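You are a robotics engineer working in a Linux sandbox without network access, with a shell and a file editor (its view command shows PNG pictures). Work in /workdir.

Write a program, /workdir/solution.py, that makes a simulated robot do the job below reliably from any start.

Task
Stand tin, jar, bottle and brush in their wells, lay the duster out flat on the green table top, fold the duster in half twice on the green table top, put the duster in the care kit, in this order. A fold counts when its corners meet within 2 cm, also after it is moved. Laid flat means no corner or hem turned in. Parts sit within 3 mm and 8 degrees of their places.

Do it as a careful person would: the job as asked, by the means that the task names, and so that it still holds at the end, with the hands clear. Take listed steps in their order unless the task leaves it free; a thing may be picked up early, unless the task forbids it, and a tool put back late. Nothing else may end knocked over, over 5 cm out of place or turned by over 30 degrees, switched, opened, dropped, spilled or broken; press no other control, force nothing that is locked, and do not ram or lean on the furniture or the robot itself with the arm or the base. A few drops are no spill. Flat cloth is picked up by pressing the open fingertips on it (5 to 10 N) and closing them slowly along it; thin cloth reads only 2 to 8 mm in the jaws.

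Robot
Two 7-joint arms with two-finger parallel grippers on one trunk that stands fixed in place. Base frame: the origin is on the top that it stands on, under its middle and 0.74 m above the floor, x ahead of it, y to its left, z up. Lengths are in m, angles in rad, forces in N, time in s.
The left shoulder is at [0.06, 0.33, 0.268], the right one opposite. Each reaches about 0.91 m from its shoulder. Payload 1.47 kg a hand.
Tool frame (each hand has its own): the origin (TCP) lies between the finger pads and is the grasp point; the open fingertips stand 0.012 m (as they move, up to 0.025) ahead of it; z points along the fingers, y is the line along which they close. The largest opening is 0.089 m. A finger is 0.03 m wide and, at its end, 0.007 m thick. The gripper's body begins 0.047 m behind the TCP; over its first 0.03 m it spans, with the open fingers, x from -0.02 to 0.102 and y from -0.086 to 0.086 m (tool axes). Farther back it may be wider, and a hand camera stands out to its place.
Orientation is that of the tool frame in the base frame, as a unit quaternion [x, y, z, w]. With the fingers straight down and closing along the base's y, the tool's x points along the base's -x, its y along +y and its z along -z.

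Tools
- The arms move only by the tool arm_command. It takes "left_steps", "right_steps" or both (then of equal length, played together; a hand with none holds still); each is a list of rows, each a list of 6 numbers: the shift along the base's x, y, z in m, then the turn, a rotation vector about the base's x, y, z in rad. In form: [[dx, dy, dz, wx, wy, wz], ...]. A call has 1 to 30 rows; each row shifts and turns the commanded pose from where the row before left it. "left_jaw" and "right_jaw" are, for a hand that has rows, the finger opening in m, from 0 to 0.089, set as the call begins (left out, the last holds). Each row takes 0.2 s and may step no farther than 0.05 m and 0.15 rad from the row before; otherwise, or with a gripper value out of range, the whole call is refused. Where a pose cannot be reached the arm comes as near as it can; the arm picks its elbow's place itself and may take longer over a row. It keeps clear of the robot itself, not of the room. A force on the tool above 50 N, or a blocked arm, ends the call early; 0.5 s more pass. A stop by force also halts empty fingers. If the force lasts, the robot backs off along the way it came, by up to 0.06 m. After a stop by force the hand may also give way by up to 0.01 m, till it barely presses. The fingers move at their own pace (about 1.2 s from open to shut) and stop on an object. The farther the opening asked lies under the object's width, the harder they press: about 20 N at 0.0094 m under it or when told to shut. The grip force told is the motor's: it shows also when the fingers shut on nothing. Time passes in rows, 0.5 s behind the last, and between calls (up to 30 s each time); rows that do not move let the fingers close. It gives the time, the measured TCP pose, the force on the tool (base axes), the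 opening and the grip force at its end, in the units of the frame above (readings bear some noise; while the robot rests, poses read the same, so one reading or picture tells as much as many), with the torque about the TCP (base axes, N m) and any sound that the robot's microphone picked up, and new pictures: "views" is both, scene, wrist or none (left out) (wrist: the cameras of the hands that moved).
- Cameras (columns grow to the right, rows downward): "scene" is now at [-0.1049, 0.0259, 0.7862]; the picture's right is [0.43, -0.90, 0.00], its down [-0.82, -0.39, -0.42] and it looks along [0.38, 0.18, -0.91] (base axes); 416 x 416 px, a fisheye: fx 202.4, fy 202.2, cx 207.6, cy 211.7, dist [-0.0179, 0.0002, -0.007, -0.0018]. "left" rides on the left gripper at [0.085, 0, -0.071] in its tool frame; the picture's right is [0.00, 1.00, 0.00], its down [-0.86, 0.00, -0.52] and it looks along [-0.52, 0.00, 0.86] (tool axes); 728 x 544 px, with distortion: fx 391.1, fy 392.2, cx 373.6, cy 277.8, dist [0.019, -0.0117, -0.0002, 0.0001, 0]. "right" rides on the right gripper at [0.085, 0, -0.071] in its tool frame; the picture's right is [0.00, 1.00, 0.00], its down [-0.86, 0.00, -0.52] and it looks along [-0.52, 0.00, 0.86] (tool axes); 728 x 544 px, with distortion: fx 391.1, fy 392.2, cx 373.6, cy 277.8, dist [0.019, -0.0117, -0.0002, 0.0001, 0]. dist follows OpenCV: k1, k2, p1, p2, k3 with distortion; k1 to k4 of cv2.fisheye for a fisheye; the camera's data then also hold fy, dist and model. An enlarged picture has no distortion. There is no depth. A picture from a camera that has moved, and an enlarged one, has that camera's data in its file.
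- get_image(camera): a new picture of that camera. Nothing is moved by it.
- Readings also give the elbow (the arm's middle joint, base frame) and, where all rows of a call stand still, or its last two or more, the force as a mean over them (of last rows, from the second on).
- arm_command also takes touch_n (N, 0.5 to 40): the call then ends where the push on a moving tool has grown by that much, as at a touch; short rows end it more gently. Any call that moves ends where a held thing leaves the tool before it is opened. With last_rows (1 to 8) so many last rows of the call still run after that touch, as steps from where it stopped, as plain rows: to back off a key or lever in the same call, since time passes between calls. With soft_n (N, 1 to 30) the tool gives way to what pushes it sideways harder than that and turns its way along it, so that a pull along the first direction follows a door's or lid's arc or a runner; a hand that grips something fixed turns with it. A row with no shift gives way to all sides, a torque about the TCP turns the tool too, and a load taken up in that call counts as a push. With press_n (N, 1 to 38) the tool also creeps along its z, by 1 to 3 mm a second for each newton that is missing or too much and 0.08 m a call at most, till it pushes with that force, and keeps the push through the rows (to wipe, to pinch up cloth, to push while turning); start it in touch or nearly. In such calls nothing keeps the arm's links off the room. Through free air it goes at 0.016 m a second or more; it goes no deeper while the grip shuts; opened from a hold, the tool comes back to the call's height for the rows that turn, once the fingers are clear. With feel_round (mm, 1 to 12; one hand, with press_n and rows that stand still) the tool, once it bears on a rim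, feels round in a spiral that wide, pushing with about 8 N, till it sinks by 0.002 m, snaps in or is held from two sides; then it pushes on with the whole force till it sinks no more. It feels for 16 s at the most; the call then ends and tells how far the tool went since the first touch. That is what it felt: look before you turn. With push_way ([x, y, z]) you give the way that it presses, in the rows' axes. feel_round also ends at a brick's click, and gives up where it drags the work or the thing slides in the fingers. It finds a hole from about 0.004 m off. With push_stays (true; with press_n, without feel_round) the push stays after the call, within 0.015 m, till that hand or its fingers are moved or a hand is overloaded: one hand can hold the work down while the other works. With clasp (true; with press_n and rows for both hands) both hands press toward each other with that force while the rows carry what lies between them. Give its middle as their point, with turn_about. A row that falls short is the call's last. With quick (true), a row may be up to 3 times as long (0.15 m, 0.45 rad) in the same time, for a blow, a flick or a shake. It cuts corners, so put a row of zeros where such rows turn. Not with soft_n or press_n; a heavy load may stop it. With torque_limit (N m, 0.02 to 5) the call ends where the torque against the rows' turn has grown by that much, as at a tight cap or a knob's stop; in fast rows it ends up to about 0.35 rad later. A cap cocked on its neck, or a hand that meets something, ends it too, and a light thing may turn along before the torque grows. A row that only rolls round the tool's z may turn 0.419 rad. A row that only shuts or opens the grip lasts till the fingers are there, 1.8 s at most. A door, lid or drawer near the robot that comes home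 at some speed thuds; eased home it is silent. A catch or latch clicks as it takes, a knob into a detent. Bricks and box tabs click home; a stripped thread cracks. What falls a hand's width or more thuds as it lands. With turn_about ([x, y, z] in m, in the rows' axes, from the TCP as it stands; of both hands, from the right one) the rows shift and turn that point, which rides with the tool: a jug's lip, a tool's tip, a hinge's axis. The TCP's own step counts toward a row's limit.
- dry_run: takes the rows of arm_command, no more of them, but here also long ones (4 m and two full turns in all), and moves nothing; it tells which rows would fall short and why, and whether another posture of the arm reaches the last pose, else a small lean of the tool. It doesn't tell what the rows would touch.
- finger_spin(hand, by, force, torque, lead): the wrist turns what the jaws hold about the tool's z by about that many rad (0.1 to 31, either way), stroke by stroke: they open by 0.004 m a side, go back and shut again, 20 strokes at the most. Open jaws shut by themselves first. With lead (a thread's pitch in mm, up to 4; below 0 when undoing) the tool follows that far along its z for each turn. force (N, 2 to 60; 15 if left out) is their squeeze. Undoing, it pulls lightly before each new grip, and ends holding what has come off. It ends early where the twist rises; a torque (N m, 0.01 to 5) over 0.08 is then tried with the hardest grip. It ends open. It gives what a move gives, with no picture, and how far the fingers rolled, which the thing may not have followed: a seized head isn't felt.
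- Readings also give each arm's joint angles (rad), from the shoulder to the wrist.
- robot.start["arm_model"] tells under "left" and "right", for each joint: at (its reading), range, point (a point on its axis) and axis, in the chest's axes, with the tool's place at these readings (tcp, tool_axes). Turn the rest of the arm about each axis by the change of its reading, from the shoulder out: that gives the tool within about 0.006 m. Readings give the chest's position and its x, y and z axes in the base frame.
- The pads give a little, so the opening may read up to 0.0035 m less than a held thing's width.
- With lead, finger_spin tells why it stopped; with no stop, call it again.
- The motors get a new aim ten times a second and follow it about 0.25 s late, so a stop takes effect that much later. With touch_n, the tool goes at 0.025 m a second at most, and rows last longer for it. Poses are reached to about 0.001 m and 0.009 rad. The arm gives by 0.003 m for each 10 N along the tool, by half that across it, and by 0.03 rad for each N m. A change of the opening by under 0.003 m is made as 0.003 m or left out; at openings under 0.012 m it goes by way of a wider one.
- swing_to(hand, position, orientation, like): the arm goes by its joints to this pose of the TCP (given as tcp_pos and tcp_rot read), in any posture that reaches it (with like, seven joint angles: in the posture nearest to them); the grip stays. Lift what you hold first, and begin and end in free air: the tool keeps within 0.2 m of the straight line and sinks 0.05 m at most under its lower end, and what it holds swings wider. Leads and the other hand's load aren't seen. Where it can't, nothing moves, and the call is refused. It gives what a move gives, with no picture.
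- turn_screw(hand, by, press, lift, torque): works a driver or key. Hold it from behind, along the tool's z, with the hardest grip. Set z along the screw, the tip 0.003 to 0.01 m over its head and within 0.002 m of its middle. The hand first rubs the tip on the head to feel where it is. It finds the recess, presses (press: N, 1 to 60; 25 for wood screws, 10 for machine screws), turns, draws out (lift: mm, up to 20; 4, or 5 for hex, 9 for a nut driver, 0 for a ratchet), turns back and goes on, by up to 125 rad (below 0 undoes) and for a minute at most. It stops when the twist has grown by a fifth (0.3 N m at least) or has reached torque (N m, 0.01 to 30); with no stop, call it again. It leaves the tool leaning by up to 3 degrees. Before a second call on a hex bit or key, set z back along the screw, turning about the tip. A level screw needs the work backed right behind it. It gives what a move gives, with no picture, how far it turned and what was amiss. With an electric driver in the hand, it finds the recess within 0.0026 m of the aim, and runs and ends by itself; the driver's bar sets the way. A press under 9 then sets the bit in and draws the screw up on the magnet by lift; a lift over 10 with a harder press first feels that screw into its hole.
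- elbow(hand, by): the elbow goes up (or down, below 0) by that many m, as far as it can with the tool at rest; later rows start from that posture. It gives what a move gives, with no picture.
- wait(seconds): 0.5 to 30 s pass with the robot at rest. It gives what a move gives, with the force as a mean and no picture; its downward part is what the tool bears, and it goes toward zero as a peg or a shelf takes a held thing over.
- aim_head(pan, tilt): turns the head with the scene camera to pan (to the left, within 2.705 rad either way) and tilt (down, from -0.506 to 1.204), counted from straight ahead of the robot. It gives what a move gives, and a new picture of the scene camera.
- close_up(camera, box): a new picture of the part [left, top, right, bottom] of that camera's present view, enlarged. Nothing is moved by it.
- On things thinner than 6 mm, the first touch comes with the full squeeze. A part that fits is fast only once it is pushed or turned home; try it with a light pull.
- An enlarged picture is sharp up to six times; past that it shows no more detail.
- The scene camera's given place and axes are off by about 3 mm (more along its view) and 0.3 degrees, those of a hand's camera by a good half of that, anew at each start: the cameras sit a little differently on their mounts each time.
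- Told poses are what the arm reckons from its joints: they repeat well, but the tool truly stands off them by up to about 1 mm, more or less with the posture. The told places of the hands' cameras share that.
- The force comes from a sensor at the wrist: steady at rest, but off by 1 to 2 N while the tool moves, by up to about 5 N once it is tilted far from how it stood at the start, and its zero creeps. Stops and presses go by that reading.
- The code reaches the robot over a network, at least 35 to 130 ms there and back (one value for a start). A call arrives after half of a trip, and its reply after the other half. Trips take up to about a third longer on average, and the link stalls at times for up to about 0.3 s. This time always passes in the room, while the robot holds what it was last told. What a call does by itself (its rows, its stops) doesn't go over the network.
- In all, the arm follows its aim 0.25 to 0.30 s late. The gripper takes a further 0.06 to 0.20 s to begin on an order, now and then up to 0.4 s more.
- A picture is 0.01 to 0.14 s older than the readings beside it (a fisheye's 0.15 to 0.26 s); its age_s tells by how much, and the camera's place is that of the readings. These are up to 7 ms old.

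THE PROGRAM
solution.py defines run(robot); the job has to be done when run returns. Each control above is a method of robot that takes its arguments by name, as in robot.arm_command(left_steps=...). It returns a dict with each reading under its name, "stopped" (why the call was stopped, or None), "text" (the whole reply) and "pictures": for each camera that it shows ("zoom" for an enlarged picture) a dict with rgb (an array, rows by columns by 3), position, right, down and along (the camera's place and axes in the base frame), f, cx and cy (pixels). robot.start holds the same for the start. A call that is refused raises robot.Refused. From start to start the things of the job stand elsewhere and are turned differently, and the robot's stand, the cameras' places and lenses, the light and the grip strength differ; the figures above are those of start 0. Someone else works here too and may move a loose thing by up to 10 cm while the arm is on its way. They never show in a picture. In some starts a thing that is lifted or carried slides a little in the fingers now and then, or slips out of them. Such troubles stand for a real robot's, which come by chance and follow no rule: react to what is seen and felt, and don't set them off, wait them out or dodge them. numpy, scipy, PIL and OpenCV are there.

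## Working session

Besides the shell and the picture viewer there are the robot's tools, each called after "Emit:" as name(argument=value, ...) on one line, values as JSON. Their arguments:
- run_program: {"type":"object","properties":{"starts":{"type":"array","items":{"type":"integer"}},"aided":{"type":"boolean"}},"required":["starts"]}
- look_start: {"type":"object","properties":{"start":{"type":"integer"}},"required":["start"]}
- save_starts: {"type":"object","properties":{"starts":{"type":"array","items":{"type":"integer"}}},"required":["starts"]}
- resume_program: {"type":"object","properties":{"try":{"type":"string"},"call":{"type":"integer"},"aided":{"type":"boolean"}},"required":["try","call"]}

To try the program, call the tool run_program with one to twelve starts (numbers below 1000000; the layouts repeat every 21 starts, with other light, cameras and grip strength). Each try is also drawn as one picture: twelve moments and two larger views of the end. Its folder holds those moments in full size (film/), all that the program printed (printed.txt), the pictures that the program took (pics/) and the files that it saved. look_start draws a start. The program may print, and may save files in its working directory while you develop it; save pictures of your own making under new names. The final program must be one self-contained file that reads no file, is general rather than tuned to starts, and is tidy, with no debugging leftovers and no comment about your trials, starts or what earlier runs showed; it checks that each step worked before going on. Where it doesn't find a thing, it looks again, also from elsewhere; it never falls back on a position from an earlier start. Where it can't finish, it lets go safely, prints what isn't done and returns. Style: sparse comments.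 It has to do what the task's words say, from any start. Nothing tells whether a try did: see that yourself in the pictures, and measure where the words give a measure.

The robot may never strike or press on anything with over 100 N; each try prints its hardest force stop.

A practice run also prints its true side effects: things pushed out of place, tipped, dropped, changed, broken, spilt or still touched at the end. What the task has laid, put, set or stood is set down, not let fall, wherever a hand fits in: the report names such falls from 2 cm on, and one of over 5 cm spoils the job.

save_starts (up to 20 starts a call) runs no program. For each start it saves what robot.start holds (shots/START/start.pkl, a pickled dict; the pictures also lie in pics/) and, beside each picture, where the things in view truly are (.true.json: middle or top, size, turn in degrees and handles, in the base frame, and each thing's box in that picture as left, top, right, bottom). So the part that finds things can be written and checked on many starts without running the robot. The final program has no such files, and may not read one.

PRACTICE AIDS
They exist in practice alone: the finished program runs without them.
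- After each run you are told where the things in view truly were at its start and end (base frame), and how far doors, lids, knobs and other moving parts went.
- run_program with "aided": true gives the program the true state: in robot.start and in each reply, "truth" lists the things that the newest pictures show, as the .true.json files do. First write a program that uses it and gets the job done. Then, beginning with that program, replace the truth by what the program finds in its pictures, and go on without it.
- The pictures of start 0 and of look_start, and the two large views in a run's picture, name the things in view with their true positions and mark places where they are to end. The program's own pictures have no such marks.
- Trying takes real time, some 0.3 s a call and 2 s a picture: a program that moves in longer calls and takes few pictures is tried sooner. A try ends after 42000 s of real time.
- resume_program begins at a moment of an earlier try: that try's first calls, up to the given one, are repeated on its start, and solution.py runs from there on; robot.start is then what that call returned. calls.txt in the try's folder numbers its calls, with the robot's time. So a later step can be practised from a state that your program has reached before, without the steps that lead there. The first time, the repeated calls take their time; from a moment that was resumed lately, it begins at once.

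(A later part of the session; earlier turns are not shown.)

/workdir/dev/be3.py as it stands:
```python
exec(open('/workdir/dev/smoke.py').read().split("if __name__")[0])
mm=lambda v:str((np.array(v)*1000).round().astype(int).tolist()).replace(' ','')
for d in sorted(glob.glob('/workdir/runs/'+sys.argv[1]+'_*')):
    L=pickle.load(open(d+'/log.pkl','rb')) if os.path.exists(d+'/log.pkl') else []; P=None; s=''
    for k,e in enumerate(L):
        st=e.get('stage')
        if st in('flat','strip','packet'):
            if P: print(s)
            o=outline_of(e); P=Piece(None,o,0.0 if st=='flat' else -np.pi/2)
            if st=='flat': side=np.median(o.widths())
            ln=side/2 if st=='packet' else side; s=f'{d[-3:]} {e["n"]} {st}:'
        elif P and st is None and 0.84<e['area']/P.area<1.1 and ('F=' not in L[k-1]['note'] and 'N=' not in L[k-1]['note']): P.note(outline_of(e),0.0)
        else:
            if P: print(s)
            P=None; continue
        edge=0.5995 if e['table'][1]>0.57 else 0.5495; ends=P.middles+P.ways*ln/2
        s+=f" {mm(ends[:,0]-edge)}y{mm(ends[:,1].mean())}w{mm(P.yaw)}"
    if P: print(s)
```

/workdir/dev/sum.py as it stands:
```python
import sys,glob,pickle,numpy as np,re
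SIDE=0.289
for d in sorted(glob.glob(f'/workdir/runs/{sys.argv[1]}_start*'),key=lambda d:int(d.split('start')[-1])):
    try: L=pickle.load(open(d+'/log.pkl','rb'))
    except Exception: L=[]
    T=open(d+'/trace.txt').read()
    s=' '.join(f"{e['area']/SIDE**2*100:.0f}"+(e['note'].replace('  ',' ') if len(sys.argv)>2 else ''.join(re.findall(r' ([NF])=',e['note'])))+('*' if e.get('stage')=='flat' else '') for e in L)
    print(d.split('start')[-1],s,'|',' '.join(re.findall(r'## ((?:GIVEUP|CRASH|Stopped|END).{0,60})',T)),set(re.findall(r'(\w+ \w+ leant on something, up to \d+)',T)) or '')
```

Emit:
run_program(starts=[208,197,194,206,190,199,191,200,202,204,207,209], aided=true)

```text
start 208: the program ran to its end; ended at 2161 s after 1076 calls; force stops 0; side effects: none; picture: runs/141_start208/film.png
truly, at the start (base frame, m): care kit middle [0.36, -0.107, 0.015], turned 89.0 degrees; horsehair brush middle [0.258, -0.338, 0.018], turned -15.0 degrees; balm tin middle [0.168, -0.026, 0.014], turned -109.0 degrees; wax jar middle [0.357, -0.313, 0.021], turned 19.0 degrees; lotion bottle middle [0.049, -0.231, 0.042], turned 32.0 degrees; duster middle [0.296, 0.181, 0.02], its own corners [[0.314, 0.057, 0.003], [0.33, 0.171, 0.001], [0.196, 0.26, 0.001], [0.356, 0.162, 0.026]], 21% lying open; green table top top [0.2, 0.062, 0.0], turned 0.0 degrees; care kit top [0.361, -0.056, 0.005], turned 89.0 degrees
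truly, at the end (base frame, m): care kit middle [0.362, -0.117, 0.015], turned 90.0 degrees; horsehair brush middle [0.359, -0.215, 0.03], turned 179.0 degrees; balm tin middle [0.424, -0.203, 0.026], turned 146.0 degrees; wax jar middle [0.297, -0.193, 0.033], turned 15.0 degrees; lotion bottle middle [0.295, -0.238, 0.054], turned -25.0 degrees; duster middle [0.36, -0.057, 0.016], its own corners [[0.442, -0.132, 0.011], [0.43, -0.119, 0.018], [0.419, -0.124, 0.02], [0.339, -0.053, 0.007]], 26% lying open; green table top top [0.2, 0.062, 0.0], turned 0.0 degrees; care kit top [0.362, -0.066, 0.005], turned 90.0 degrees

start 197: the program ran to its end; ended at 1982 s after 1019 calls; force stops 0; side effects: none; picture: runs/141_start197/film.png
truly, at the start (base frame, m): care kit middle [0.401, -0.145, 0.015], turned 92.0 degrees; horsehair brush middle [0.06, -0.122, 0.018], turned -6.0 degrees; balm tin middle [0.199, -0.009, 0.014], turned -31.0 degrees; wax jar middle [0.256, -0.354, 0.021], turned 6.0 degrees; lotion bottle middle [0.183, -0.138, 0.042], turned 7.0 degrees; duster middle [0.3, 0.184, 0.02], its own corners [[0.373, 0.084, 0.003], [0.319, 0.184, 0.001], [0.181, 0.221, 0.001], [0.344, 0.189, 0.048]], 20% lying open; green table top top [0.2, 0.062, 0.0], turned 0.0 degrees; care kit top [0.4, -0.095, 0.005], turned 92.0 degrees
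truly, at the end (base frame, m): care kit middle [0.401, -0.145, 0.015], turned 92.0 degrees; horsehair brush middle [0.404, -0.244, 0.03], turned 2.0 degrees; balm tin middle [0.466, -0.23, 0.026], turned -95.0 degrees; wax jar middle [0.341, -0.224, 0.033], turned 13.0 degrees; lotion bottle middle [0.339, -0.27, 0.054], turned 24.0 degrees; duster middle [0.405, -0.102, 0.01], its own corners [[0.454, -0.144, 0.028], [0.475, -0.164, 0.013], [0.474, -0.172, 0.007], [0.464, -0.167, 0.006]], 25% lying open; green table top top [0.2, 0.062, 0.0], turned 0.0 degrees; care kit top [0.4, -0.095, 0.005], turned 92.0 degrees

start 194: the program ran to its end; ended at 1168 s after 574 calls; force stops 0; side effects: none; picture: runs/141_start194/film.png
truly, at the start (base frame, m): care kit middle [0.451, -0.152, 0.015], turned 96.0 degrees; horsehair brush middle [0.203, -0.195, 0.018], turned -158.0 degrees; balm tin middle [0.214, 0.024, 0.014], turned 112.0 degrees; wax jar middle [0.287, -0.357, 0.021], turned 123.0 degrees; lotion bottle middle [0.178, -0.054, 0.042], turned 41.0 degrees; duster middle [0.343, 0.28, 0.02], its own corners [[0.384, 0.165, 0.001], [0.379, 0.273, 0.003], [0.252, 0.386, 0.001], [0.374, 0.253, 0.051]], 19% lying open; green table top top [0.25, 0.062, 0.0], turned 0.0 degrees; care kit top [0.446, -0.101, 0.005], turned 96.0 degrees
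truly, at the end (base frame, m): care kit middle [0.451, -0.152, 0.015], turned 96.0 degrees; horsehair brush middle [0.46, -0.25, 0.03], turned -174.0 degrees; balm tin middle [0.522, -0.231, 0.026], turned 52.0 degrees; wax jar middle [0.395, -0.234, 0.033], turned 136.0 degrees; lotion bottle middle [0.398, -0.28, 0.054], turned 70.0 degrees; duster middle [0.465, -0.099, 0.014], its own corners [[0.516, -0.16, 0.019], [0.527, -0.158, 0.014], [0.513, -0.165, 0.021], [0.523, -0.154, 0.015]], 21% lying open; green table top top [0.25, 0.062, 0.0], turned 0.0 degrees; care kit top [0.446, -0.101, 0.005], turned 96.0 degrees

start 206: the program ran to its end; ended at 1781 s after 898 calls; force stops 0; side effects: none; picture: runs/141_start206/film.png
truly, at the start (base frame, m): care kit middle [0.416, -0.205, 0.015], turned 92.0 degrees; horsehair brush middle [0.056, -0.107, 0.018], turned 77.0 degrees; balm tin middle [0.203, -0.079, 0.014], turned 105.0 degrees; wax jar middle [0.242, -0.354, 0.021], turned -44.0 degrees; lotion bottle middle [0.248, -0.211, 0.042], turned -70.0 degrees; duster middle [0.313, 0.234, 0.021], its own corners [[0.342, 0.13, 0.001], [0.343, 0.225, 0.001], [0.241, 0.312, 0.001], [0.347, 0.207, 0.04]], 18% lying open; green table top top [0.2, 0.062, 0.0], turned 0.0 degrees; care kit top [0.415, -0.155, 0.005], turned 92.0 degrees
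truly, at the end (base frame, m): care kit middle [0.416, -0.205, 0.015], turned 92.0 degrees; horsehair brush middle [0.419, -0.304, 0.03], turned 2.0 degrees; balm tin middle [0.482, -0.29, 0.026], turned 47.0 degrees; wax jar middle [0.356, -0.285, 0.033], turned -51.0 degrees; lotion bottle middle [0.355, -0.331, 0.054], turned 153.0 degrees; duster middle [0.333, 0.11, 0.004], its own corners [[0.488, 0.231, 0.004], [0.219, 0.248, 0.018], [0.258, -0.021, 0.001], [0.447, -0.034, 0.004]], 80% lying open; green table top top [0.2, 0.062, 0.0], turned 0.0 degrees; care kit top [0.415, -0.155, 0.005], turned 92.0 degrees

start 190: the program ran to its end; ended at 1384 s after 646 calls; force stops 0; side effects: none; picture: runs/141_start190/film.png
truly, at the start (base frame, m): care kit middle [0.402, -0.195, 0.015], turned 93.0 degrees; horsehair brush middle [0.241, -0.336, 0.018], turned 10.0 degrees; balm tin middle [0.185, -0.089, 0.014], turned 56.0 degrees; wax jar middle [0.176, -0.27, 0.021], turned 160.0 degrees; lotion bottle middle [0.192, -0.184, 0.042], turned -40.0 degrees; duster middle [0.291, 0.143, 0.018], its own corners [[0.34, 0.034, 0.001], [0.328, 0.132, 0.005], [0.19, 0.223, 0.001], [0.312, 0.133, 0.045]], 19% lying open; green table top top [0.2, 0.062, 0.0], turned 0.0 degrees; care kit top [0.399, -0.145, 0.005], turned 93.0 degrees
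truly, at the end (base frame, m): care kit middle [0.402, -0.195, 0.015], turned 93.0 degrees; horsehair brush middle [0.407, -0.294, 0.03], turned -177.0 degrees; balm tin middle [0.469, -0.279, 0.026], turned -4.0 degrees; wax jar middle [0.343, -0.275, 0.033], turned 118.0 degrees; lotion bottle middle [0.343, -0.322, 0.054], turned -175.0 degrees; duster middle [0.403, -0.155, 0.021], its own corners [[0.431, -0.064, 0.006], [0.327, -0.208, 0.021], [0.317, -0.211, 0.016], [0.343, -0.207, 0.006]], 22% lying open; green table top top [0.2, 0.062, 0.0], turned 0.0 degrees; care kit top [0.399, -0.145, 0.005], turned 93.0 degrees

start 199: the program ran to its end; ended at 1082 s after 548 calls; force stops 0; side effects: none; picture: runs/141_start199/film.png
truly, at the start (base frame, m): care kit middle [0.435, -0.262, 0.015], turned -98.0 degrees; horsehair brush middle [0.262, -0.056, 0.018], turned 95.0 degrees; balm tin middle [0.201, -0.126, 0.014], turned 65.0 degrees; wax jar middle [0.197, -0.386, 0.021], turned -113.0 degrees; lotion bottle middle [0.267, -0.301, 0.042], turned 67.0 degrees; duster middle [0.384, 0.204, 0.017], its own corners [[0.424, 0.095, 0.001], [0.395, 0.187, 0.001], [0.291, 0.303, 0.001], [0.439, 0.219, 0.002]], 22% lying open; green table top top [0.25, 0.012, 0.0], turned 0.0 degrees; care kit top [0.428, -0.312, 0.005], turned -98.0 degrees
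truly, at the end (base frame, m): care kit middle [0.435, -0.262, 0.015], turned -98.0 degrees; horsehair brush middle [0.449, -0.164, 0.03], turned 172.0 degrees; balm tin middle [0.385, -0.169, 0.026], turned -2.0 degrees; wax jar middle [0.508, -0.195, 0.033], turned -98.0 degrees; lotion bottle middle [0.517, -0.149, 0.054], turned 124.0 degrees; duster middle [0.44, -0.32, 0.011], its own corners [[0.495, -0.391, 0.023], [0.487, -0.394, 0.006], [0.493, -0.389, 0.019], [0.492, -0.392, 0.021]], 24% lying open; green table top top [0.25, 0.012, 0.0], turned 0.0 degrees; care kit top [0.428, -0.312, 0.005], turned -98.0 degrees

start 191: the program ran to its end; ended at 1860 s after 928 calls; force stops 0; side effects: none; picture: runs/141_start191/film.png
truly, at the start (base frame, m): care kit middle [0.446, -0.211, 0.015], turned 89.0 degrees; horsehair brush middle [0.196, -0.072, 0.018], turned -155.0 degrees; balm tin middle [0.058, -0.196, 0.014], turned 173.0 degrees; lotion bottle middle [0.296, -0.381, 0.042], turned 95.0 degrees; duster middle [0.375, 0.19, 0.02], its own corners [[0.407, 0.06, 0.001], [0.388, 0.19, 0.001], [0.276, 0.295, 0.001], [0.43, 0.174, 0.021]], 20% lying open; green table top top [0.25, 0.012, 0.0], turned 0.0 degrees; care kit top [0.447, -0.161, 0.005], turned 89.0 degrees
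truly, at the end (base frame, m): care kit middle [0.446, -0.211, 0.015], turned 89.0 degrees; horsehair brush middle [0.442, -0.309, 0.03], turned 179.0 degrees; balm tin middle [0.506, -0.299, 0.026], turned 97.0 degrees; wax jar middle [0.381, -0.286, 0.033], turned 55.0 degrees; lotion bottle middle [0.376, -0.332, 0.054], turned -165.0 degrees; duster middle [0.431, 0.125, 0.003], its own corners [[0.594, 0.221, 0.007], [0.335, 0.287, 0.01], [0.268, 0.009, 0.001], [0.547, -0.032, 0.001]], 90% lying open; green table top top [0.25, 0.012, 0.0], turned 0.0 degrees; care kit top [0.447, -0.16, 0.005], turned 89.0 degrees

start 200: the program ran to its end; ended at 963 s after 634 calls; force stops 0; side effects: none; picture: runs/141_start200/film.png
truly, at the start (base frame, m): care kit middle [0.453, -0.262, 0.015], turned 88.0 degrees; horsehair brush middle [0.287, -0.169, 0.018], turned 155.0 degrees; balm tin middle [0.217, -0.003, 0.014], turned 52.0 degrees; wax jar middle [0.186, -0.334, 0.021], turned 124.0 degrees; lotion bottle middle [0.297, -0.285, 0.042], turned 103.0 degrees; duster middle [0.421, 0.185, 0.017], its own corners [[0.437, 0.061, 0.001], [0.437, 0.17, 0.001], [0.337, 0.288, 0.001], [0.436, 0.178, 0.044]], 21% lying open; green table top top [0.25, 0.012, 0.0], turned 0.0 degrees; care kit top [0.455, -0.211, 0.005], turned 88.0 degrees
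truly, at the end (base frame, m): care kit middle [0.441, -0.26, 0.015], turned 92.0 degrees; horsehair brush middle [0.287, -0.169, 0.018], turned 155.0 degrees; balm tin middle [0.505, -0.345, 0.026], turned -11.0 degrees; wax jar middle [0.385, -0.147, 0.026], turned -90.0 degrees; lotion bottle middle [0.297, -0.285, 0.042], turned 103.0 degrees; duster middle [0.421, 0.185, 0.017], its own corners [[0.437, 0.061, 0.001], [0.437, 0.17, 0.001], [0.337, 0.288, 0.001], [0.436, 0.178, 0.044]], 21% lying open; green table top top [0.25, 0.012, 0.0], turned 0.0 degrees; care kit top [0.44, -0.21, 0.005], turned 92.0 degrees

start 202: the program ran to its end; ended at 2474 s after 1179 calls; force stops 0; side effects: none; picture: runs/141_start202/film.png
truly, at the start (base frame, m): care kit middle [0.456, -0.263, 0.015], turned 93.0 degrees; horsehair brush middle [0.165, -0.086, 0.018], turned 117.0 degrees; balm tin middle [0.27, -0.079, 0.014], turned -59.0 degrees; wax jar middle [0.279, -0.286, 0.021], turned -133.0 degrees; lotion bottle middle [0.084, -0.22, 0.042], turned -50.0 degrees; duster middle [0.314, 0.17, 0.018], its own corners [[0.331, 0.046, 0.001], [0.356, 0.149, 0.001], [0.231, 0.278, 0.001], [0.355, 0.153, 0.052]], 20% lying open; green table top top [0.25, 0.012, 0.0], turned 0.0 degrees; care kit top [0.454, -0.212, 0.005], turned 93.0 degrees
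truly, at the end (base frame, m): care kit middle [0.456, -0.263, 0.015], turned 93.0 degrees; horsehair brush middle [0.46, -0.36, 0.03], turned -177.0 degrees; balm tin middle [0.523, -0.345, 0.026], turned -98.0 degrees; wax jar middle [0.396, -0.342, 0.033], turned -149.0 degrees; lotion bottle middle [0.396, -0.388, 0.054], turned 126.0 degrees; duster middle [0.469, -0.21, 0.012], its own corners [[0.533, -0.272, 0.025], [0.513, -0.258, 0.014], [0.529, -0.28, 0.015], [0.533, -0.272, 0.007]], 23% lying open; green table top top [0.25, 0.012, 0.0], turned 0.0 degrees; care kit top [0.454, -0.212, 0.005], turned 93.0 degrees

start 204: the program ran to its end; ended at 1157 s after 602 calls; force stops 0; side effects: none; picture: runs/141_start204/film.png
truly, at the start (base frame, m): care kit middle [0.455, -0.209, 0.015], turned 94.0 degrees; horsehair brush middle [0.102, -0.126, 0.018], turned 158.0 degrees; balm tin middle [0.241, -0.061, 0.014], turned 33.0 degrees; wax jar middle [0.287, -0.323, 0.021], turned 18.0 degrees; lotion bottle middle [0.32, 0.023, 0.042], turned 74.0 degrees; duster middle [0.377, 0.273, 0.019], its own corners [[0.44, 0.18, 0.001], [0.4, 0.276, 0.001], [0.257, 0.327, 0.001], [0.434, 0.281, 0.014]], 20% lying open; green table top top [0.25, 0.062, 0.0], turned 0.0 degrees; care kit top [0.451, -0.159, 0.005], turned 94.0 degrees
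truly, at the end (base frame, m): care kit middle [0.455, -0.209, 0.015], turned 94.0 degrees; horsehair brush middle [0.462, -0.307, 0.03], turned -175.0 degrees; balm tin middle [0.524, -0.291, 0.026], turned -20.0 degrees; wax jar middle [0.398, -0.291, 0.033], turned 20.0 degrees; lotion bottle middle [0.399, -0.337, 0.054], turned -65.0 degrees; duster middle [0.457, -0.164, 0.009], its own corners [[0.525, -0.228, 0.018], [0.529, -0.227, 0.008], [0.53, -0.23, 0.006], [0.527, -0.216, 0.013]], 25% lying open; green table top top [0.25, 0.062, 0.0], turned 0.0 degrees; care kit top [0.451, -0.159, 0.005], turned 94.0 degrees

start 207: the program ran to its end; ended at 1620 s after 801 calls; force stops 0; side effects: none; picture: runs/141_start207/film.png
truly, at the start (base frame, m): care kit middle [0.469, -0.193, 0.015], turned 93.0 degrees; horsehair brush middle [0.145, -0.204, 0.018], turned 128.0 degrees; balm tin middle [0.3, 0.002, 0.014], turned -175.0 degrees; wax jar middle [0.29, -0.12, 0.021], turned 0.0 degrees; lotion bottle middle [0.232, -0.288, 0.042], turned 171.0 degrees; duster middle [0.361, 0.215, 0.019], its own corners [[0.406, 0.109, 0.001], [0.37, 0.203, 0.001], [0.263, 0.298, 0.001], [0.387, 0.195, 0.035]], 20% lying open; green table top top [0.25, 0.012, 0.0], turned 0.0 degrees; care kit top [0.466, -0.142, 0.005], turned 93.0 degrees
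truly, at the end (base frame, m): care kit middle [0.469, -0.193, 0.015], turned 93.0 degrees; horsehair brush middle [0.472, -0.291, 0.03], turned -177.0 degrees; balm tin middle [0.535, -0.276, 0.026], turned 154.0 degrees; wax jar middle [0.408, -0.272, 0.033], turned -40.0 degrees; lotion bottle middle [0.408, -0.318, 0.054], turned 53.0 degrees; duster middle [0.489, -0.143, 0.011], its own corners [[0.545, -0.21, 0.008], [0.541, -0.204, 0.006], [0.551, -0.204, 0.013], [0.548, -0.203, 0.012]], 22% lying open; green table top top [0.25, 0.012, 0.0], turned 0.0 degrees; care kit top [0.466, -0.142, 0.005], turned 93.0 degrees

start 209: the program ran to its end; ended at 1727 s after 842 calls; force stops 0; side effects: none; picture: runs/141_start209/film.png
truly, at the start (base frame, m): care kit middle [0.439, -0.25, 0.015], turned 90.0 degrees; horsehair brush middle [0.227, -0.175, 0.018], turned 78.0 degrees; balm tin middle [0.085, -0.199, 0.014], turned 5.0 degrees; wax jar middle [0.181, -0.094, 0.021], turned -176.0 degrees; duster middle [0.387, 0.139, 0.017], its own corners [[0.413, 0.011, 0.009], [0.415, 0.134, 0.001], [0.278, 0.179, 0.001], [0.46, 0.147, 0.001]], 25% lying open; green table top top [0.25, 0.012, 0.0], turned 0.0 degrees; care kit top [0.439, -0.2, 0.005], turned 90.0 degrees
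truly, at the end (base frame, m): care kit middle [0.439, -0.25, 0.015], turned 90.0 degrees; horsehair brush middle [0.438, -0.348, 0.03], turned 180.0 degrees; balm tin middle [0.501, -0.336, 0.026], turned -25.0 degrees; wax jar middle [0.375, -0.327, 0.033], turned 118.0 degrees; lotion bottle middle [0.372, -0.373, 0.054], turned 168.0 degrees; duster middle [0.452, -0.2, 0.011], its own corners [[0.511, -0.271, 0.034], [0.495, -0.271, 0.034], [0.503, -0.273, 0.029], [0.502, -0.261, 0.023]], 25% lying open; green table top top [0.25, 0.012, 0.0], turned 0.0 degrees; care kit top [0.439, -0.2, 0.005], turned 90.0 degrees
```

```bash
cd /workdir && python dev/sum.py 141 && for s in 208 197 194 206 190 199 191 202 204 207 209; do echo "== $s"; grep -h "^## " runs/141_start$s/trace.txt | grep -E "CHECK|FLAT|the |no hand|once|Stopped|an arm" | cut -c4-170; done
```

```text
190 20 37 41F 46N 51 50F 63 68N 55 57N 92 90 99* 99 98 52 52 26 27 26 21 | END 2684 
191 21 30N 74 77N 101* 99 97 52 51 27 26 27 26 26 21 33 34F 38N 36F 39N 56 56N 51 51N 64 60N 100 100 88 97 94 | Stopped: time. Not done: the duster laid flat, folded twice and put END 4151 
194 18 29 32F 37N 52 51F 73 70N 81 77N 98 99* 100 97 51 51 27 26 21 | END 2486 
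197 19 29 30F 44 50F 77 67F 86 76N 100 92 81 81N 82 79F 93 86N 80 72N 84 75N 96 93 97* 98 97 96 53 52 27 27 27 25 | END 3996 
199 23 32F 46 45 45 47F 70 74N 79 79N 94 101* 98 97 52 51 27 27 25 | END 2315 
200  | Stopped: the jar is not in its well. Not done: the jar in its well; END 1100 
202 20 34 39F 45 47F 88 97 99* 101 52 52N 59 59N 100 99 101* 100 52 52N 60 58N 100 101* 102 101 52 53N 52 55N 83 74N 83 82N 99 99* 96 52 50 51 27 25 26 24 | END 4896 
204 21 20 31 34N 41 41F 58 60N 92 101* 99 98 52 51 51 51 51 27 27 26 | END 2383 
206 17 26 26 31 34F 58 60N 86 98 97* 101 92 52 49 48 48 48 27 26 27 24 24 20 21 27F 35N 47 50F 56 58N 84 | Stopped: time. Not done: the duster laid flat, folded twice and put END 4267 
207 19 25 38 39F 36N 93 89 92 93 79N 99 98 89 91 92N 99 100 92 94N 100 101* 100 52 52 27 27 23 | END 3171 
208 21 38 42F 43 45F 39N 47F 51 49F 34N 76F 84 73N 90 83 79 79 76N 92 88 77 77N 97* 99 95 51 51 51 51 27 27 26 | END 4350 
209 27 39N 55 55N 91 100* 99 98 52 51 26 26 27 26 26 22 28 32F 50N 66 69N 96 100* 100 100 51 51 51 51 27 27 27 25 | END 3736 
== 208
the brush is not between the fingers
the hands cannot get at the duster's corners
FLAT n= 883 3554
CHECK strip n= 934 excess [ 7. 16.] fill 1.04 spread [25,26] true [21,19] False 3725
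CHECK packet n= 997 excess [ 9. 12.] fill 1.11 spread [1] true [24] True 3933
CHECK tray n= 1069 excess [12. 15.] fill 1.08 spread [2] true [130] True 4341
== 197
no way to take the brush
no way to take the brush
no way to take the brush
no way to take the brush
FLAT n= 854 3327
CHECK strip n= 914 excess [ 9. 18.] fill 1.09 spread [2,21] true [12,21] False 3543
CHECK packet n= 955 excess [10. 13.] fill 1.14 spread [10] true [34] True 3702
CHECK tray n= 1011 excess [ 7. 10.] fill 1.06 spread [7] true [40] True 3986
== 194
FLAT n= 430 1881
CHECK strip n= 477 excess [ 5. 11.] fill 1.05 spread [2,11] true [6,11] True 2030
CHECK packet n= 518 excess [ 5. 14.] fill 1.09 spread [12] true [12] True 2188
CHECK tray n= 568 excess [-16.   5.] fill 0.86 spread [37] true [17] False 2479
== 206
the jar is not between the fingers
FLAT n= 417 1797
CHECK strip n= 465 excess [ 9. 15.] fill 1.06 spread [2,12] true [2,21] True 1951
CHECK packet n= 541 excess [ 8. 10.] fill 1.11 spread [3] true [22] True 2184
CHECK tray n= 600 excess [4. 8.] fill 1.0 spread [42] true [23] False 2516
the duster's corners do not meet
Stopped: time. Not done: the duster laid flat, folded twice and put in the kit; the last check of the wells.
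== 190
FLAT n= 490 2036
CHECK strip n= 543 excess [ 4. 13.] fill 1.04 spread [2,2] true [10,18] True 2202
CHECK packet n= 584 excess [ 6. 14.] fill 1.07 spread [13] true [37] True 2373
CHECK tray n= 640 excess [-4.  1.] fill 0.83 spread [1] true [186] True 2677
== 199
the hands cannot get at the duster's corners
FLAT n= 393 1675
CHECK strip n= 436 excess [5. 9.] fill 1.04 spread [3,3] true [20,4] True 1838
CHECK packet n= 485 excess [2. 8.] fill 1.07 spread [4] true [12] True 1991
CHECK tray n= 540 excess [1. 6.] fill 1.0 spread [1] true [19] True 2304
== 191
the jar is not between the fingers
the jar is not between the fingers
FLAT n= 303 1061
CHECK strip n= 353 excess [ 5. 17.] fill 1.05 spread [2,2] true [18,9] True 1263
CHECK packet n= 401 excess [7. 8.] fill 1.08 spread [3] true [17] True 1466
CHECK tray n= 457 excess [5. 5.] fill 1.03 spread [1] true [9] True 1812
once more
Stopped: time. Not done: the duster laid flat, folded twice and put in the kit; the last check of the wells.
== 202
the tin is not between the fingers
FLAT n= 299 1392
CHECK strip n= 336 excess [ 4. 10.] fill 1.05 spread [3,16] true [3,23] False 1543
the duster's corners do not meet
FLAT n= 517 2136
CHECK strip n= 555 excess [ 3. 13.] fill 1.04 spread [26,2] true [36,6] False 2277
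the duster's corners do not meet
FLAT n= 682 2745
CHECK strip n= 725 excess [ 3. 11.] fill 1.04 spread [2,27] true [5,35] False 2891
the duster's corners do not meet
FLAT n= 1018 4250
CHECK strip n= 1058 excess [ 6. 18.] fill 1.06 spread [2,23] true [8,21] False 4403
CHECK packet n= 1118 excess [ 7. 11.] fill 1.09 spread [7] true [32] True 4611
CHECK tray n= 1171 excess [-1.  5.] fill 0.97 spread [8] true [27] True 4888
== 204
FLAT n= 428 1761
CHECK strip n= 478 excess [5. 9.] fill 1.05 spread [2,2] true [2,9] True 1913
CHECK packet n= 548 excess [5. 9.] fill 1.08 spread [6] true [14] True 2121
CHECK tray n= 596 excess [3. 5.] fill 1.02 spread [2] true [16] True 2376
== 207
the tin is not where it was
the tin is not between the fingers
FLAT n= 670 2601
CHECK strip n= 709 excess [ 5. 16.] fill 1.05 spread [2,5] true [13,6] True 2728
CHECK packet n= 752 excess [5. 9.] fill 1.08 spread [1] true [12] True 2904
CHECK tray n= 795 excess [-9.  4.] fill 0.91 spread [46] true [12] False 3164
== 209
the brush slipped from the fingers
FLAT n= 288 1238
CHECK strip n= 331 excess [ 4. 10.] fill 1.04 spread [2,2] true [9,4] True 1424
CHECK packet n= 380 excess [7. 7.] fill 1.07 spread [7] true [8] True 1624
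CHECK tray n= 433 excess [6. 8.] fill 1.04 spread [11] true [14] True 1915
once more
FLAT n= 664 3036
CHECK strip n= 712 excess [ 4. 16.] fill 1.03 spread [14,3] true [20,19] True 3198
CHECK packet n= 780 excess [6. 8.] fill 1.08 spread [2] true [20] True 3448
CHECK tray n= 836 excess [1. 7.] fill 1.01 spread [1] true [17] True 3729
```

```bash
cd /workdir && grep -h "^## " runs/141_start200/trace.txt | cut -c4-170 | head -90
```

```text
mount [ 0.5 -1.   2.7  1.7 -0.3 -0.3] 3 1.280299043310059
took tin right 1.13 0.0 0.074
   share 0.83 49 [-0.9 -0.1 39.5] err 
tin err [-0.42  0.26 37.98] lean 0.0031 -2.694
   share 0.86 51 [-0.6 -0.4 39.7] err 
tin err [ 0.38 -0.35 33.16] lean 0.0016 -2.694
   share 0.85 51 [-0.5 -0.2 39.5] err 
tin err [ 0.41 -0.37 28.53] lean 0.0008 -2.694
   share 0.87 52 [-0.7 -0.6 39.9] err 
tin err [-0.71 -0.14 27.44] lean 0.0015 -2.696
   share 0.86 51 [-0.8 -0.5 39.9] err 
tin err [ 0.18 -0.16 26.82] lean 0.0016 -2.696
depth 0.012 [ 0.  -0.1  0.4]
seated tin True
took jar right -0.03 -0.45 0.063
the jar is not between the fingers
mend n= 56
err search [293. -71.   1.] [-0.   -0.03  1.  ]
took jar right 0.84 0.0 0.063
the jar slipped from the fingers
mend n= 99
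err search [ 382. -144.   29.] [ 1.   -0.   -0.02]
err confirm [-0.  -0.6 -0.9] [666.5316]
the jar is not between the fingers
mend n= 140
err search [ 379. -147.   25.] [ 1. -0. -0.]
err confirm [-0.  -0.6 -0.3] [1023.7599]
the jar is not between the fingers
mend n= 182
err search [ 377. -148.   25.] [ 1.    0.   -0.01]
err confirm [0.1 0.5 1.8] [941.4108]
the jar is not between the fingers
mend n= 224
err search [ 376. -147.   29.] [ 1.    0.02 -0.  ]
err confirm [ 0.3 -0.9 -1.1] [990.7079]
the jar is not between the fingers
mend n= 268
err search [ 375. -149.   25.] [ 1.    0.02 -0.01]
err confirm [0.2 1.4 2. ] [949.9701]
the jar is not between the fingers
mend n= 309
err search [ 375. -148.   30.] [ 1.    0.05 -0.01]
err confirm [-0.4  0.1 -5.2] [857.1904]
the jar is not between the fingers
mend n= 350
err search [ 375. -148.   29.] [ 1.    0.06 -0.01]
err confirm [-0.2 -0.1 -1.2] [948.772]
the jar is not between the fingers
mend n= 394
err search [ 374. -147.   29.] [ 1.    0.03 -0.03]
err confirm [ 0.  -0.3 -1.2] [996.3274]
the jar is not between the fingers
mend n= 435
err search [ 372. -147.   24.] [ 1.    0.02 -0.  ]
err confirm [ 0.  -0.8 -0.1] [1027.4548]
the jar is not between the fingers
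mend n= 477
err search [ 371. -147.   29.] [ 1.    0.02 -0.03]
err confirm [-0.  -0.2  1.1] [845.4944]
the jar is not between the fingers
mend n= 519
err search [ 371. -147.   30.] [ 1.    0.05 -0.02]
err confirm [ 0.1 -0.1 -0.9] [955.1204]
the jar is not between the fingers
mend n= 567
err search [ 370. -146.   29.] [ 1.    0.02 -0.01]
err confirm [-0.1 -2.2 -4.6] [1033.4404]
the jar is not between the fingers
mend n= 608
err search [ 368. -146.   24.] [1.   0.02 0.01]
err confirm [ 0.2  0.5 -0.7] [593.1556]
the jar is not between the fingers
Stopped: the jar is not in its well. Not done: the jar in its well; the bottle in its well; the brush in its well; checking the wells; the duster laid flat, folded twi
END 1100
```

```bash
cd /workdir && cat dev/be2.py dev/sm.py dev/pm.py dev/zm.py; python dev/be2.py 141; python dev/be2.py 140; grep -h "^## \(strip\|packet\|tray\)" runs/141_start*/trace.txt | cut -c4-150
```

```text
exec(open('/workdir/dev/smoke.py').read().split("if __name__")[0])
import re
mm=lambda v:str((np.array(v)*1000).round().astype(int).tolist()).replace(' ','')
for d in sorted(glob.glob('/workdir/runs/'+sys.argv[1]+'_*')):
    L=pickle.load(open(d+'/log.pkl','rb')) if os.path.exists(d+'/log.pkl') else []; T=open(d+'/trace.txt').read().split('\n')
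    for k,e in enumerate(L):
        if e.get('stage')=='flat': o=outline_of(e); P=Piece(None,o,0.0); side=np.median(o.widths()); C0=np.array(e['truth']['own_corners'])
        if e.get('stage')=='strip':
            b=[x for x in L[:k] if x['area']>0.85*SIDE**2][-1]; P.note(outline_of(b),0.0); C=np.array(b['truth']['own_corners']); A=np.array(e['truth']['own_corners']); edge=0.5995 if b['table'][1]>0.57 else 0.5495
            I=np.argsort(-C[:,0]); I=np.r_[I[:2][np.argsort(-C[I[:2],1])],I[2:][np.argsort(-C[I[2:],1])]]
            ops=[re.findall(r'o=([\d.]+)/',l) for l in T if l.startswith('[') and b['n']<int(l[1:].split()[0])<e['n'] and ' L n=' in l and ' R n=' in l]
            print(d[-3:],b['n'],e['n'],'len',mm(P.lengths[:,0]),mm(side),'jut',mm((P.middles+P.ways*side/2)[:,0]-edge),'far',mm((C[I[:2]]-[edge,0,0])[:,::2]),'z0',mm(C0[I,2]),'err',mm(A[I[:2]]-A[I[2:]]),'nearmove',mm(A[I[2:]]-C[I[2:]]),' '.join('/'.join(f'{float(v)*1000:.1f}' for v in o) for o in ops[1:-1]))
exec(open('/workdir/dev/smoke.py').read().split("if __name__")[0])
from harness import rec
mm=lambda v:str((np.array(v)*1000).round().astype(int).tolist()).replace(' ','')
T=[]
for f in sorted(glob.glob('/workdir/runs/'+sys.argv[1]+'*/log.pkl')):
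    L=pickle.load(open(f,'rb'))
    for k,e in enumerate(L):
        if e.get('stage')=='flat': fl=e
        if e.get('stage')!='strip': continue
        C=np.array(e['truth']['own_corners']); D=cdist(C,C); pr=min(([(0,1),(2,3)],[(0,3),(1,2)]),key=lambda p:max(D[a] for a in p))
        if max(D[a] for a in pr)>0.045: continue
        B=np.array(L[k-1]['truth']['own_corners']); pr=sorted([sorted(p,key=lambda i:-B[i,0]) for p in pr],key=lambda p:-C[p[0],1]); col=[]
        for x,half in ((fl,0.16),(L[k-1],0.06),(e,0.09)):
            p,st,_=rec(f[:-7]+x['pic']); v=View(p); c=outline_of(x).centre+[0.11*(half==0.06),0]; g=plan_grid(c,[half,0.165],0.0009)
            im=v.pixels(p['rgb'],v.project(at(g,0.003))).copy(); col.append(im[::-1,::-1])
        im=np.ascontiguousarray(np.vstack(col)); cv2.putText(im,f[-11:-8]+mm([C[a]-C[b] for a,b in pr]),(3,im.shape[0]-120),0,0.5,(0,0,0),1); T.append(im)
T+=[T[0]*0]*(-len(T)%5)
cv2.imwrite('/workdir/viz/m.png',np.vstack([np.hstack(T[i:i+5]) for i in range(0,len(T),5)])[...,::-1])
exec(open('/workdir/dev/zm.py').read().split("\nif __name__")[0])
T=[]
for d,e,_ in cases():
    p=rec(d+'/'+e['pic'])[0]; C=np.array(e['truth']['own_corners']); v=View(p); g=plan_grid(outline_of(e).centre,0.1,0.00055)
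    im=v.pixels(p['rgb'],v.project(at(g,0.005))).copy()
    im=np.ascontiguousarray(im[::-1,::-1]); cv2.putText(im,f"{d[-3:]} {e['stage']} {pairs(C)}",(3,14),0,0.5,(255,255,255),1); T.append(im)
T+=[T[0]*0]*(-len(T)%5)
cv2.imwrite('/workdir/viz/m.png',np.vstack([np.hstack(T[i:i+5]) for i in range(0,len(T),5)])[...,::-1])
exec(open('/workdir/dev/smoke.py').read().split("if __name__")[0])
from harness import rec
def cases(pat='1[4-9]*'):
    for f in sorted(glob.glob(f'/workdir/runs/{pat}/rec/*_zoom.png')):
        d=f.split('/rec')[0]; n=int(f.split('/')[-1].split('_')[0]); L=[e for e in pickle.load(open(d+'/log.pkl','rb')) if n-4<=e['n']<n and e.get('stage') in('packet','tray')]
        if L: yield d,L[-1],rec(f)[0]
def pairs(C): return round(cdist(C[:,:2],C[:,:2]).max()*1000),round(cdist(C,C).max()*1000)
if __name__=='__main__':
    T=[]
    for d,e,p in cases():
        C=np.array(e['truth']['own_corners']); v=View(p); g=plan_grid(C[:,:2].mean(0),0.036,0.0002); z=0.004+0.005*(e['stage']=='tray')
        im=v.pixels(p['rgb'],v.project(at(g,z))).copy()
        for c in C:
            q=v.eye+(c-v.eye)*(z-v.eye[2])/(c[2]-v.eye[2]); cv2.circle(im,tuple(((q[:2]-g[0,0])/0.0002)[::-1].round().astype(int).tolist()),4,(0,0,255),1)
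        im=np.ascontiguousarray(im[::-1,::-1]); cv2.putText(im,f"{d[-3:]} {e['stage']} {pairs(C)} z{(C[:,2]*1000).round().astype(int).tolist()}",(3,14),0,0.45,(255,255,255),1); T.append(im)
    T+=[T[0]*0]*(-len(T)%5)
    cv2.imwrite('/workdir/viz/m.png',np.vstack([np.hstack(T[i:i+5]) for i in range(0,len(T),5)])[...,::-1])
strip+ 01:10/10[10,1,1] 23:14/18[-14,1,11] top 0.026
packet+ 34/37 [[-6,7,3],[-6,-4,3],[-4,-16,1],[16,12,15]] top 0.045
tray+ 03:168/168[88,143,0] 12:10/12[10,3,5] top 0.063
strip+ 01:8/9[8,1,-3] 23:17/18[-15,7,7] top 0.016
packet+ 16/17 [[3,1,8],[-2,-6,7],[-4,-5,3],[2,9,1]] top 0.021
tray+ 8/9 [[-2,4,12],[1,-3,13],[2,-3,10],[-3,1,6]] top 0.018
strip+ 03:11/11[7,-8,-1] 12:3/6[-1,3,-5] top 0.014
packet+ 12/12 [[-1,4,9],[-4,1,8],[-2,1,8],[6,-5,8]] top 0.027
tray- 16/17 [[-4,-1,19],[7,1,14],[-7,-6,21],[3,5,15]] top 0.038
strip- 01:21/21[19,-8,1] 23:12/12[-10,6,1] top 0.016
packet+ 30/34 [[17,10,19],[-2,-11,6],[-9,-5,2],[-6,7,2]] top 0.023
tray+ 34/40 [[-13,18,28],[8,-2,13],[7,-10,7],[-3,-5,6]] top 0.034
strip+ 03:3/4[-3,1,-2] 12:6/20[-1,6,-19] top 0.02
packet+ 5/12 [[1,-1,12],[-4,-1,1],[2,0,7],[2,0,9]] top 0.019
tray+ 9/19 [[3,0,23],[-5,-3,6],[1,2,19],[0,-1,21]] top 0.034
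strip- 03:3/3[-2,2,1] 12:19/23[11,16,12] top 0.014
strip- 03:5/6[-5,2,3] 12:36/36[28,-23,0] top 0.015
strip- 03:4/5[-4,1,2] 12:34/35[28,20,7] top 0.015
strip- 01:21/21[-18,-11,4] 23:7/8[0,7,4] top 0.017
packet+ 32/32 [[0,-2,15],[16,13,7],[-10,-5,4],[-4,-5,1]] top 0.017
tray+ 27/27 [[6,-2,25],[-14,13,14],[2,-10,15],[6,-2,7]] top 0.033
strip+ 03:9/9[-2,-9,0] 12:1/2[1,-1,1] top 0.012
packet+ 12/14 [[-2,-2,8],[-2,0,2],[-5,2,1],[8,-1,8]] top 0.02
tray+ 14/16 [[-3,-3,18],[1,-2,8],[2,-5,6],[-1,9,13]] top 0.026
strip+ 03:2/2[-2,0,0] 12:21/21[8,19,6] top 0.018
packet+ 21/22 [[-7,-3,1],[12,7,3],[-1,0,9],[-4,-4,1]] top 0.018
tray- 23/23 [[4,-7,11],[-13,9,12],[6,-4,11],[4,2,7]] top 0.031
strip+ 01:13/13[0,13,-1] 23:6/6[-5,-3,-1] top 0.013
packet+ 12/12 [[-5,1,1],[7,0,1],[-2,-1,7],[0,1,6]] top 0.019
tray- 10/12 [[-1,-5,8],[-5,1,6],[5,1,13],[2,2,12]] top 0.034
strip- 03:17/21[-17,-2,13] 12:17/19[-5,16,8] top 0.02
packet+ 24/24 [[-6,-12,6],[8,-6,12],[4,8,16],[-6,12,2]] top 0.024
tray+ 130/130 [[35,-25,11],[23,-12,18],[12,-17,20],[-68,54,7]] top 0.037
strip+ 03:4/4[-3,2,0] 12:6/9[6,1,-6] top 0.012
packet+ 7/8 [[1,-3,7],[1,2,1],[0,-1,2],[-3,3,7]] top 0.015
tray+ 12/14 [[-1,1,12],[4,2,6],[3,1,6],[-7,-3,13]] top 0.02
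strip+ 01:19/19[-19,1,3] 23:20/20[-17,10,-2] top 0.016
packet+ 20/20 [[-1,-10,9],[-1,10,13],[-5,-5,1],[8,5,2]] top 0.021
tray+ 16/17 [[8,-2,34],[-8,-2,34],[0,-4,29],[-1,8,23]] top 0.034Traceback (most recent call last):
  File "/workdir/dev/be2.py", line 7, in <module>
    if e.get('stage')=='flat': o=outline_of(e); P=Piece(None,o,0.0); side=np.median(o.widths()); C0=np.array(e['truth']['own_corners'])
                                                  ~~~~~^^^^^^^^^^^^
TypeError: Piece.__init__() missing 1 required positional argument: 'size'
Traceback (most recent call last):
  File "/workdir/dev/be2.py", line 7, in <module>
    if e.get('stage')=='flat': o=outline_of(e); P=Piece(None,o,0.0); side=np.median(o.widths()); C0=np.array(e['truth']['own_corners'])
                                                  ~~~~~^^^^^^^^^^^^
TypeError: Piece.__init__() missing 1 required positional argument: 'size'
```

```bash
cd /workdir && sed -i 's/Piece(None,o,0.0)/Piece(None,o,0.0,(SIDE,SIDE))/' dev/be2.py dev/be3.py; python dev/be2.py 141; echo; python dev/be2.py 140; python dev/sm.py 141
```

```text
190 512 543 len [289,292] 288 jut [16,18] far [[19,-7],[17,1]] z0 [3,2,6,1] err [[-10,-1,-1],[-14,1,11]] nearmove [[0,2,-1],[-1,1,0]] 1.7/1.7 1.7/1.7 1.7/1.7 1.7/2.1
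191 330 353 len [288,291] 289 jut [22,19] far [[16,-12],[20,-6]] z0 [1,7,1,7] err [[-15,7,7],[-8,-1,3]] nearmove [[4,-2,0],[-10,-1,-2]] 1.6/1.6 1.6/1.6 1.6/1.6
194 450 477 len [290,285] 286 jut [22,20] far [[18,-14],[18,2]] z0 [1,3,19,15] err [[1,-3,5],[-7,8,1]] nearmove [[-12,6,-11],[-4,-3,-5]] 1.5/1.5 1.5/1.5 1.5/1.5
197 887 914 len [276,291] 283 jut [24,19] far [[28,1],[17,-23]] z0 [8,1,8,6] err [[-10,6,1],[-19,8,-1]] nearmove [[-7,1,-6],[1,1,-1]] 1.5/1.5 1.5/1.5 1.5/1.5 21.5/21.5
199 413 436 len [291,295] 289 jut [17,18] far [[12,-7],[19,-9]] z0 [1,1,1,3] err [[1,-6,19],[3,-1,2]] nearmove [[1,13,0],[-7,0,-2]] 1.7/1.7 1.7/1.7 1.7/1.7
202 309 336 len [299,295] 288 jut [21,19] far [[16,-3],[10,-12]] z0 [1,1,3,3] err [[-2,2,1],[11,16,12]] nearmove [[3,1,-3],[-11,-1,-2]] 1.5/1.5 1.5/1.5 1.5/1.5
202 527 555 len [291,290] 289 jut [20,18] far [[1,17],[20,-1]] z0 [17,5,1,1] err [[28,-23,0],[-5,2,3]] nearmove [[-7,1,0],[-1,-1,0]] 1.5/1.5 1.3/1.5 1.3/1.5
202 702 725 len [291,290] 290 jut [23,18] far [[18,-3],[0,0]] z0 [1,1,10,1] err [[-4,1,2],[28,20,7]] nearmove [[-5,1,-6],[-4,-1,1]] 1.5/1.5 1.5/1.5 1.5/1.5
202 1028 1058 len [287,294] 287 jut [19,19] far [[18,-11],[10,12]] z0 [1,15,5,7] err [[0,7,4],[18,11,-4]] nearmove [[-7,1,-4],[-13,0,0]] 1.5/1.5 1.5/1.5 1.5/1.5
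204 449 478 len [290,287] 288 jut [19,20] far [[21,-2],[20,-9]] z0 [4,7,1,8] err [[1,-1,1],[-2,-9,0]] nearmove [[-3,1,0],[-7,1,-4]] 1.5/1.5 1.5/1.5 1.5/1.5
206 440 465 len [276,289] 285 jut [17,23] far [[17,-20],[6,-25]] z0 [2,1,1,8] err [[-2,0,0],[8,19,6]] nearmove [[-9,0,1],[-4,-1,-2]] 1.6/1.6 1.6/1.6 1.6/1.6
207 680 709 len [292,295] 288 jut [16,16] far [[18,0],[7,23]] z0 [5,23,1,7] err [[0,13,-1],[5,3,1]] nearmove [[-4,-2,1],[-10,-2,-4]] 1.6/1.6 1.6/1.6 1.6/1.6
208 903 934 len [281,293] 285 jut [20,25] far [[26,8],[12,-19]] z0 [23,7,2,1] err [[-17,-2,13],[-5,16,8]] nearmove [[-1,1,0],[-1,1,0]] 1.6/1.6 1.6/1.6 1.6/1.6 1.6/1.6
209 308 331 len [286,287] 288 jut [17,20] far [[20,-4],[19,10]] z0 [5,17,2,5] err [[-6,-1,6],[3,-2,0]] nearmove [[-1,4,-5],[-7,-1,-2]] 1.4/1.4 1.4/1.4 1.4/1.4
209 684 712 len [291,281] 288 jut [22,18] far [[11,8],[25,0]] z0 [13,2,3,1] err [[17,-10,2],[-19,1,3]] nearmove [[-9,3,-1],[1,-1,1]] 1.4/1.4 1.4/1.4 1.4/1.4

168 347 376 len [287,288] 286 jut [20,13] far [[15,1],[20,-7]] z0 [4,1,1,1] err [[23,5,2],[-6,-2,5]] nearmove [[-3,-1,0],[-4,-1,0]] 1.6/1.6 1.6/1.6 1.6/1.6
168 946 974 len [292,284] 287 jut [25,14] far [[14,-10],[8,-13]] z0 [1,1,9,1] err [[33,-45,0],[99,10,17]] nearmove [[-26,9,0],[25,3,0]] 1.6/0.8 1.6/0.0 1.6/0.0
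169 584 609 len [284,281] 283 jut [18,17] far [[22,-3],[21,-1]] z0 [11,1,16,6] err [[3,1,1],[6,-4,-5]] nearmove [[-7,7,-10],[-14,0,1]] 1.5/1.5 1.5/1.5 1.5/1.5
171 332 356 len [287,288] 287 jut [25,19] far [[24,-5],[11,12]] z0 [1,13,1,2] err [[0,7,6],[11,4,7]] nearmove [[1,0,0],[-9,-1,-1]] 1.6/1.6 1.6/1.6 1.6/1.6
171 966 996 len [280,294] 287 jut [18,16] far [[21,7],[20,-5]] z0 [6,7,1,6] err [[-1,1,1],[7,-1,2]] nearmove [[-3,0,0],[-8,1,1]] 1.6/1.6 1.6/1.6 1.6/1.6
173 400 428 len [278,289] 289 jut [18,15] far [[13,-6],[19,2]] z0 [1,6,1,1] err [[-1,-7,15],[0,-2,2]] nearmove [[-4,1,0],[-3,0,0]] 1.6/1.6 1.6/1.6 1.6/1.6
174 531 554 len [289,286] 285 jut [25,20] far [[20,-21],[11,-15]] z0 [6,1,6,11] err [[-14,-2,-3],[25,-3,16]] nearmove [[5,-1,-2],[-16,1,0]] 1.7/2.1 1.7/2.1 1.7/2.1
174 1049 1076 len [283,284] 283 jut [21,15] far [[16,-18],[10,-6]] z0 [1,1,5,1] err [[8,8,7],[11,10,13]] nearmove [[-6,1,-3],[-1,-1,0]] 1.7/1.7 1.7/1.7 1.7/1.7
175 870 895 len [282,293] 287 jut [16,17] far [[18,-5],[10,-8]] z0 [7,1,1,7] err [[-1,-6,3],[18,1,10]] nearmove [[-2,7,0],[-8,-1,0]] 1.5/1.5 1.5/1.5 1.5/1.5
176 533 560 len [280,289] 287 jut [18,19] far [[8,7],[10,-14]] z0 [10,6,8,1] err [[44,-29,-2],[91,-1,8]] nearmove [[-40,1,-2],[21,5,0]] 1.6/1.6 1.6/0.0 1.6/0.0
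177 466 492 len [290,289] 290 jut [19,15] far [[13,-3],[16,-3]] z0 [1,11,1,1] err [[12,-1,3],[0,3,1]] nearmove [[-10,1,2],[-1,-1,0]] 1.6/1.6 1.6/1.6 1.6/1.6
178 412 443 len [281,294] 285 jut [19,13] far [[18,-2],[13,-5]] z0 [1,1,10,21] err [[9,-1,6],[3,-6,3]] nearmove [[-18,3,-6],[-6,-7,-11]] 1.5/1.5 1.5/1.5 1.5/1.5
```

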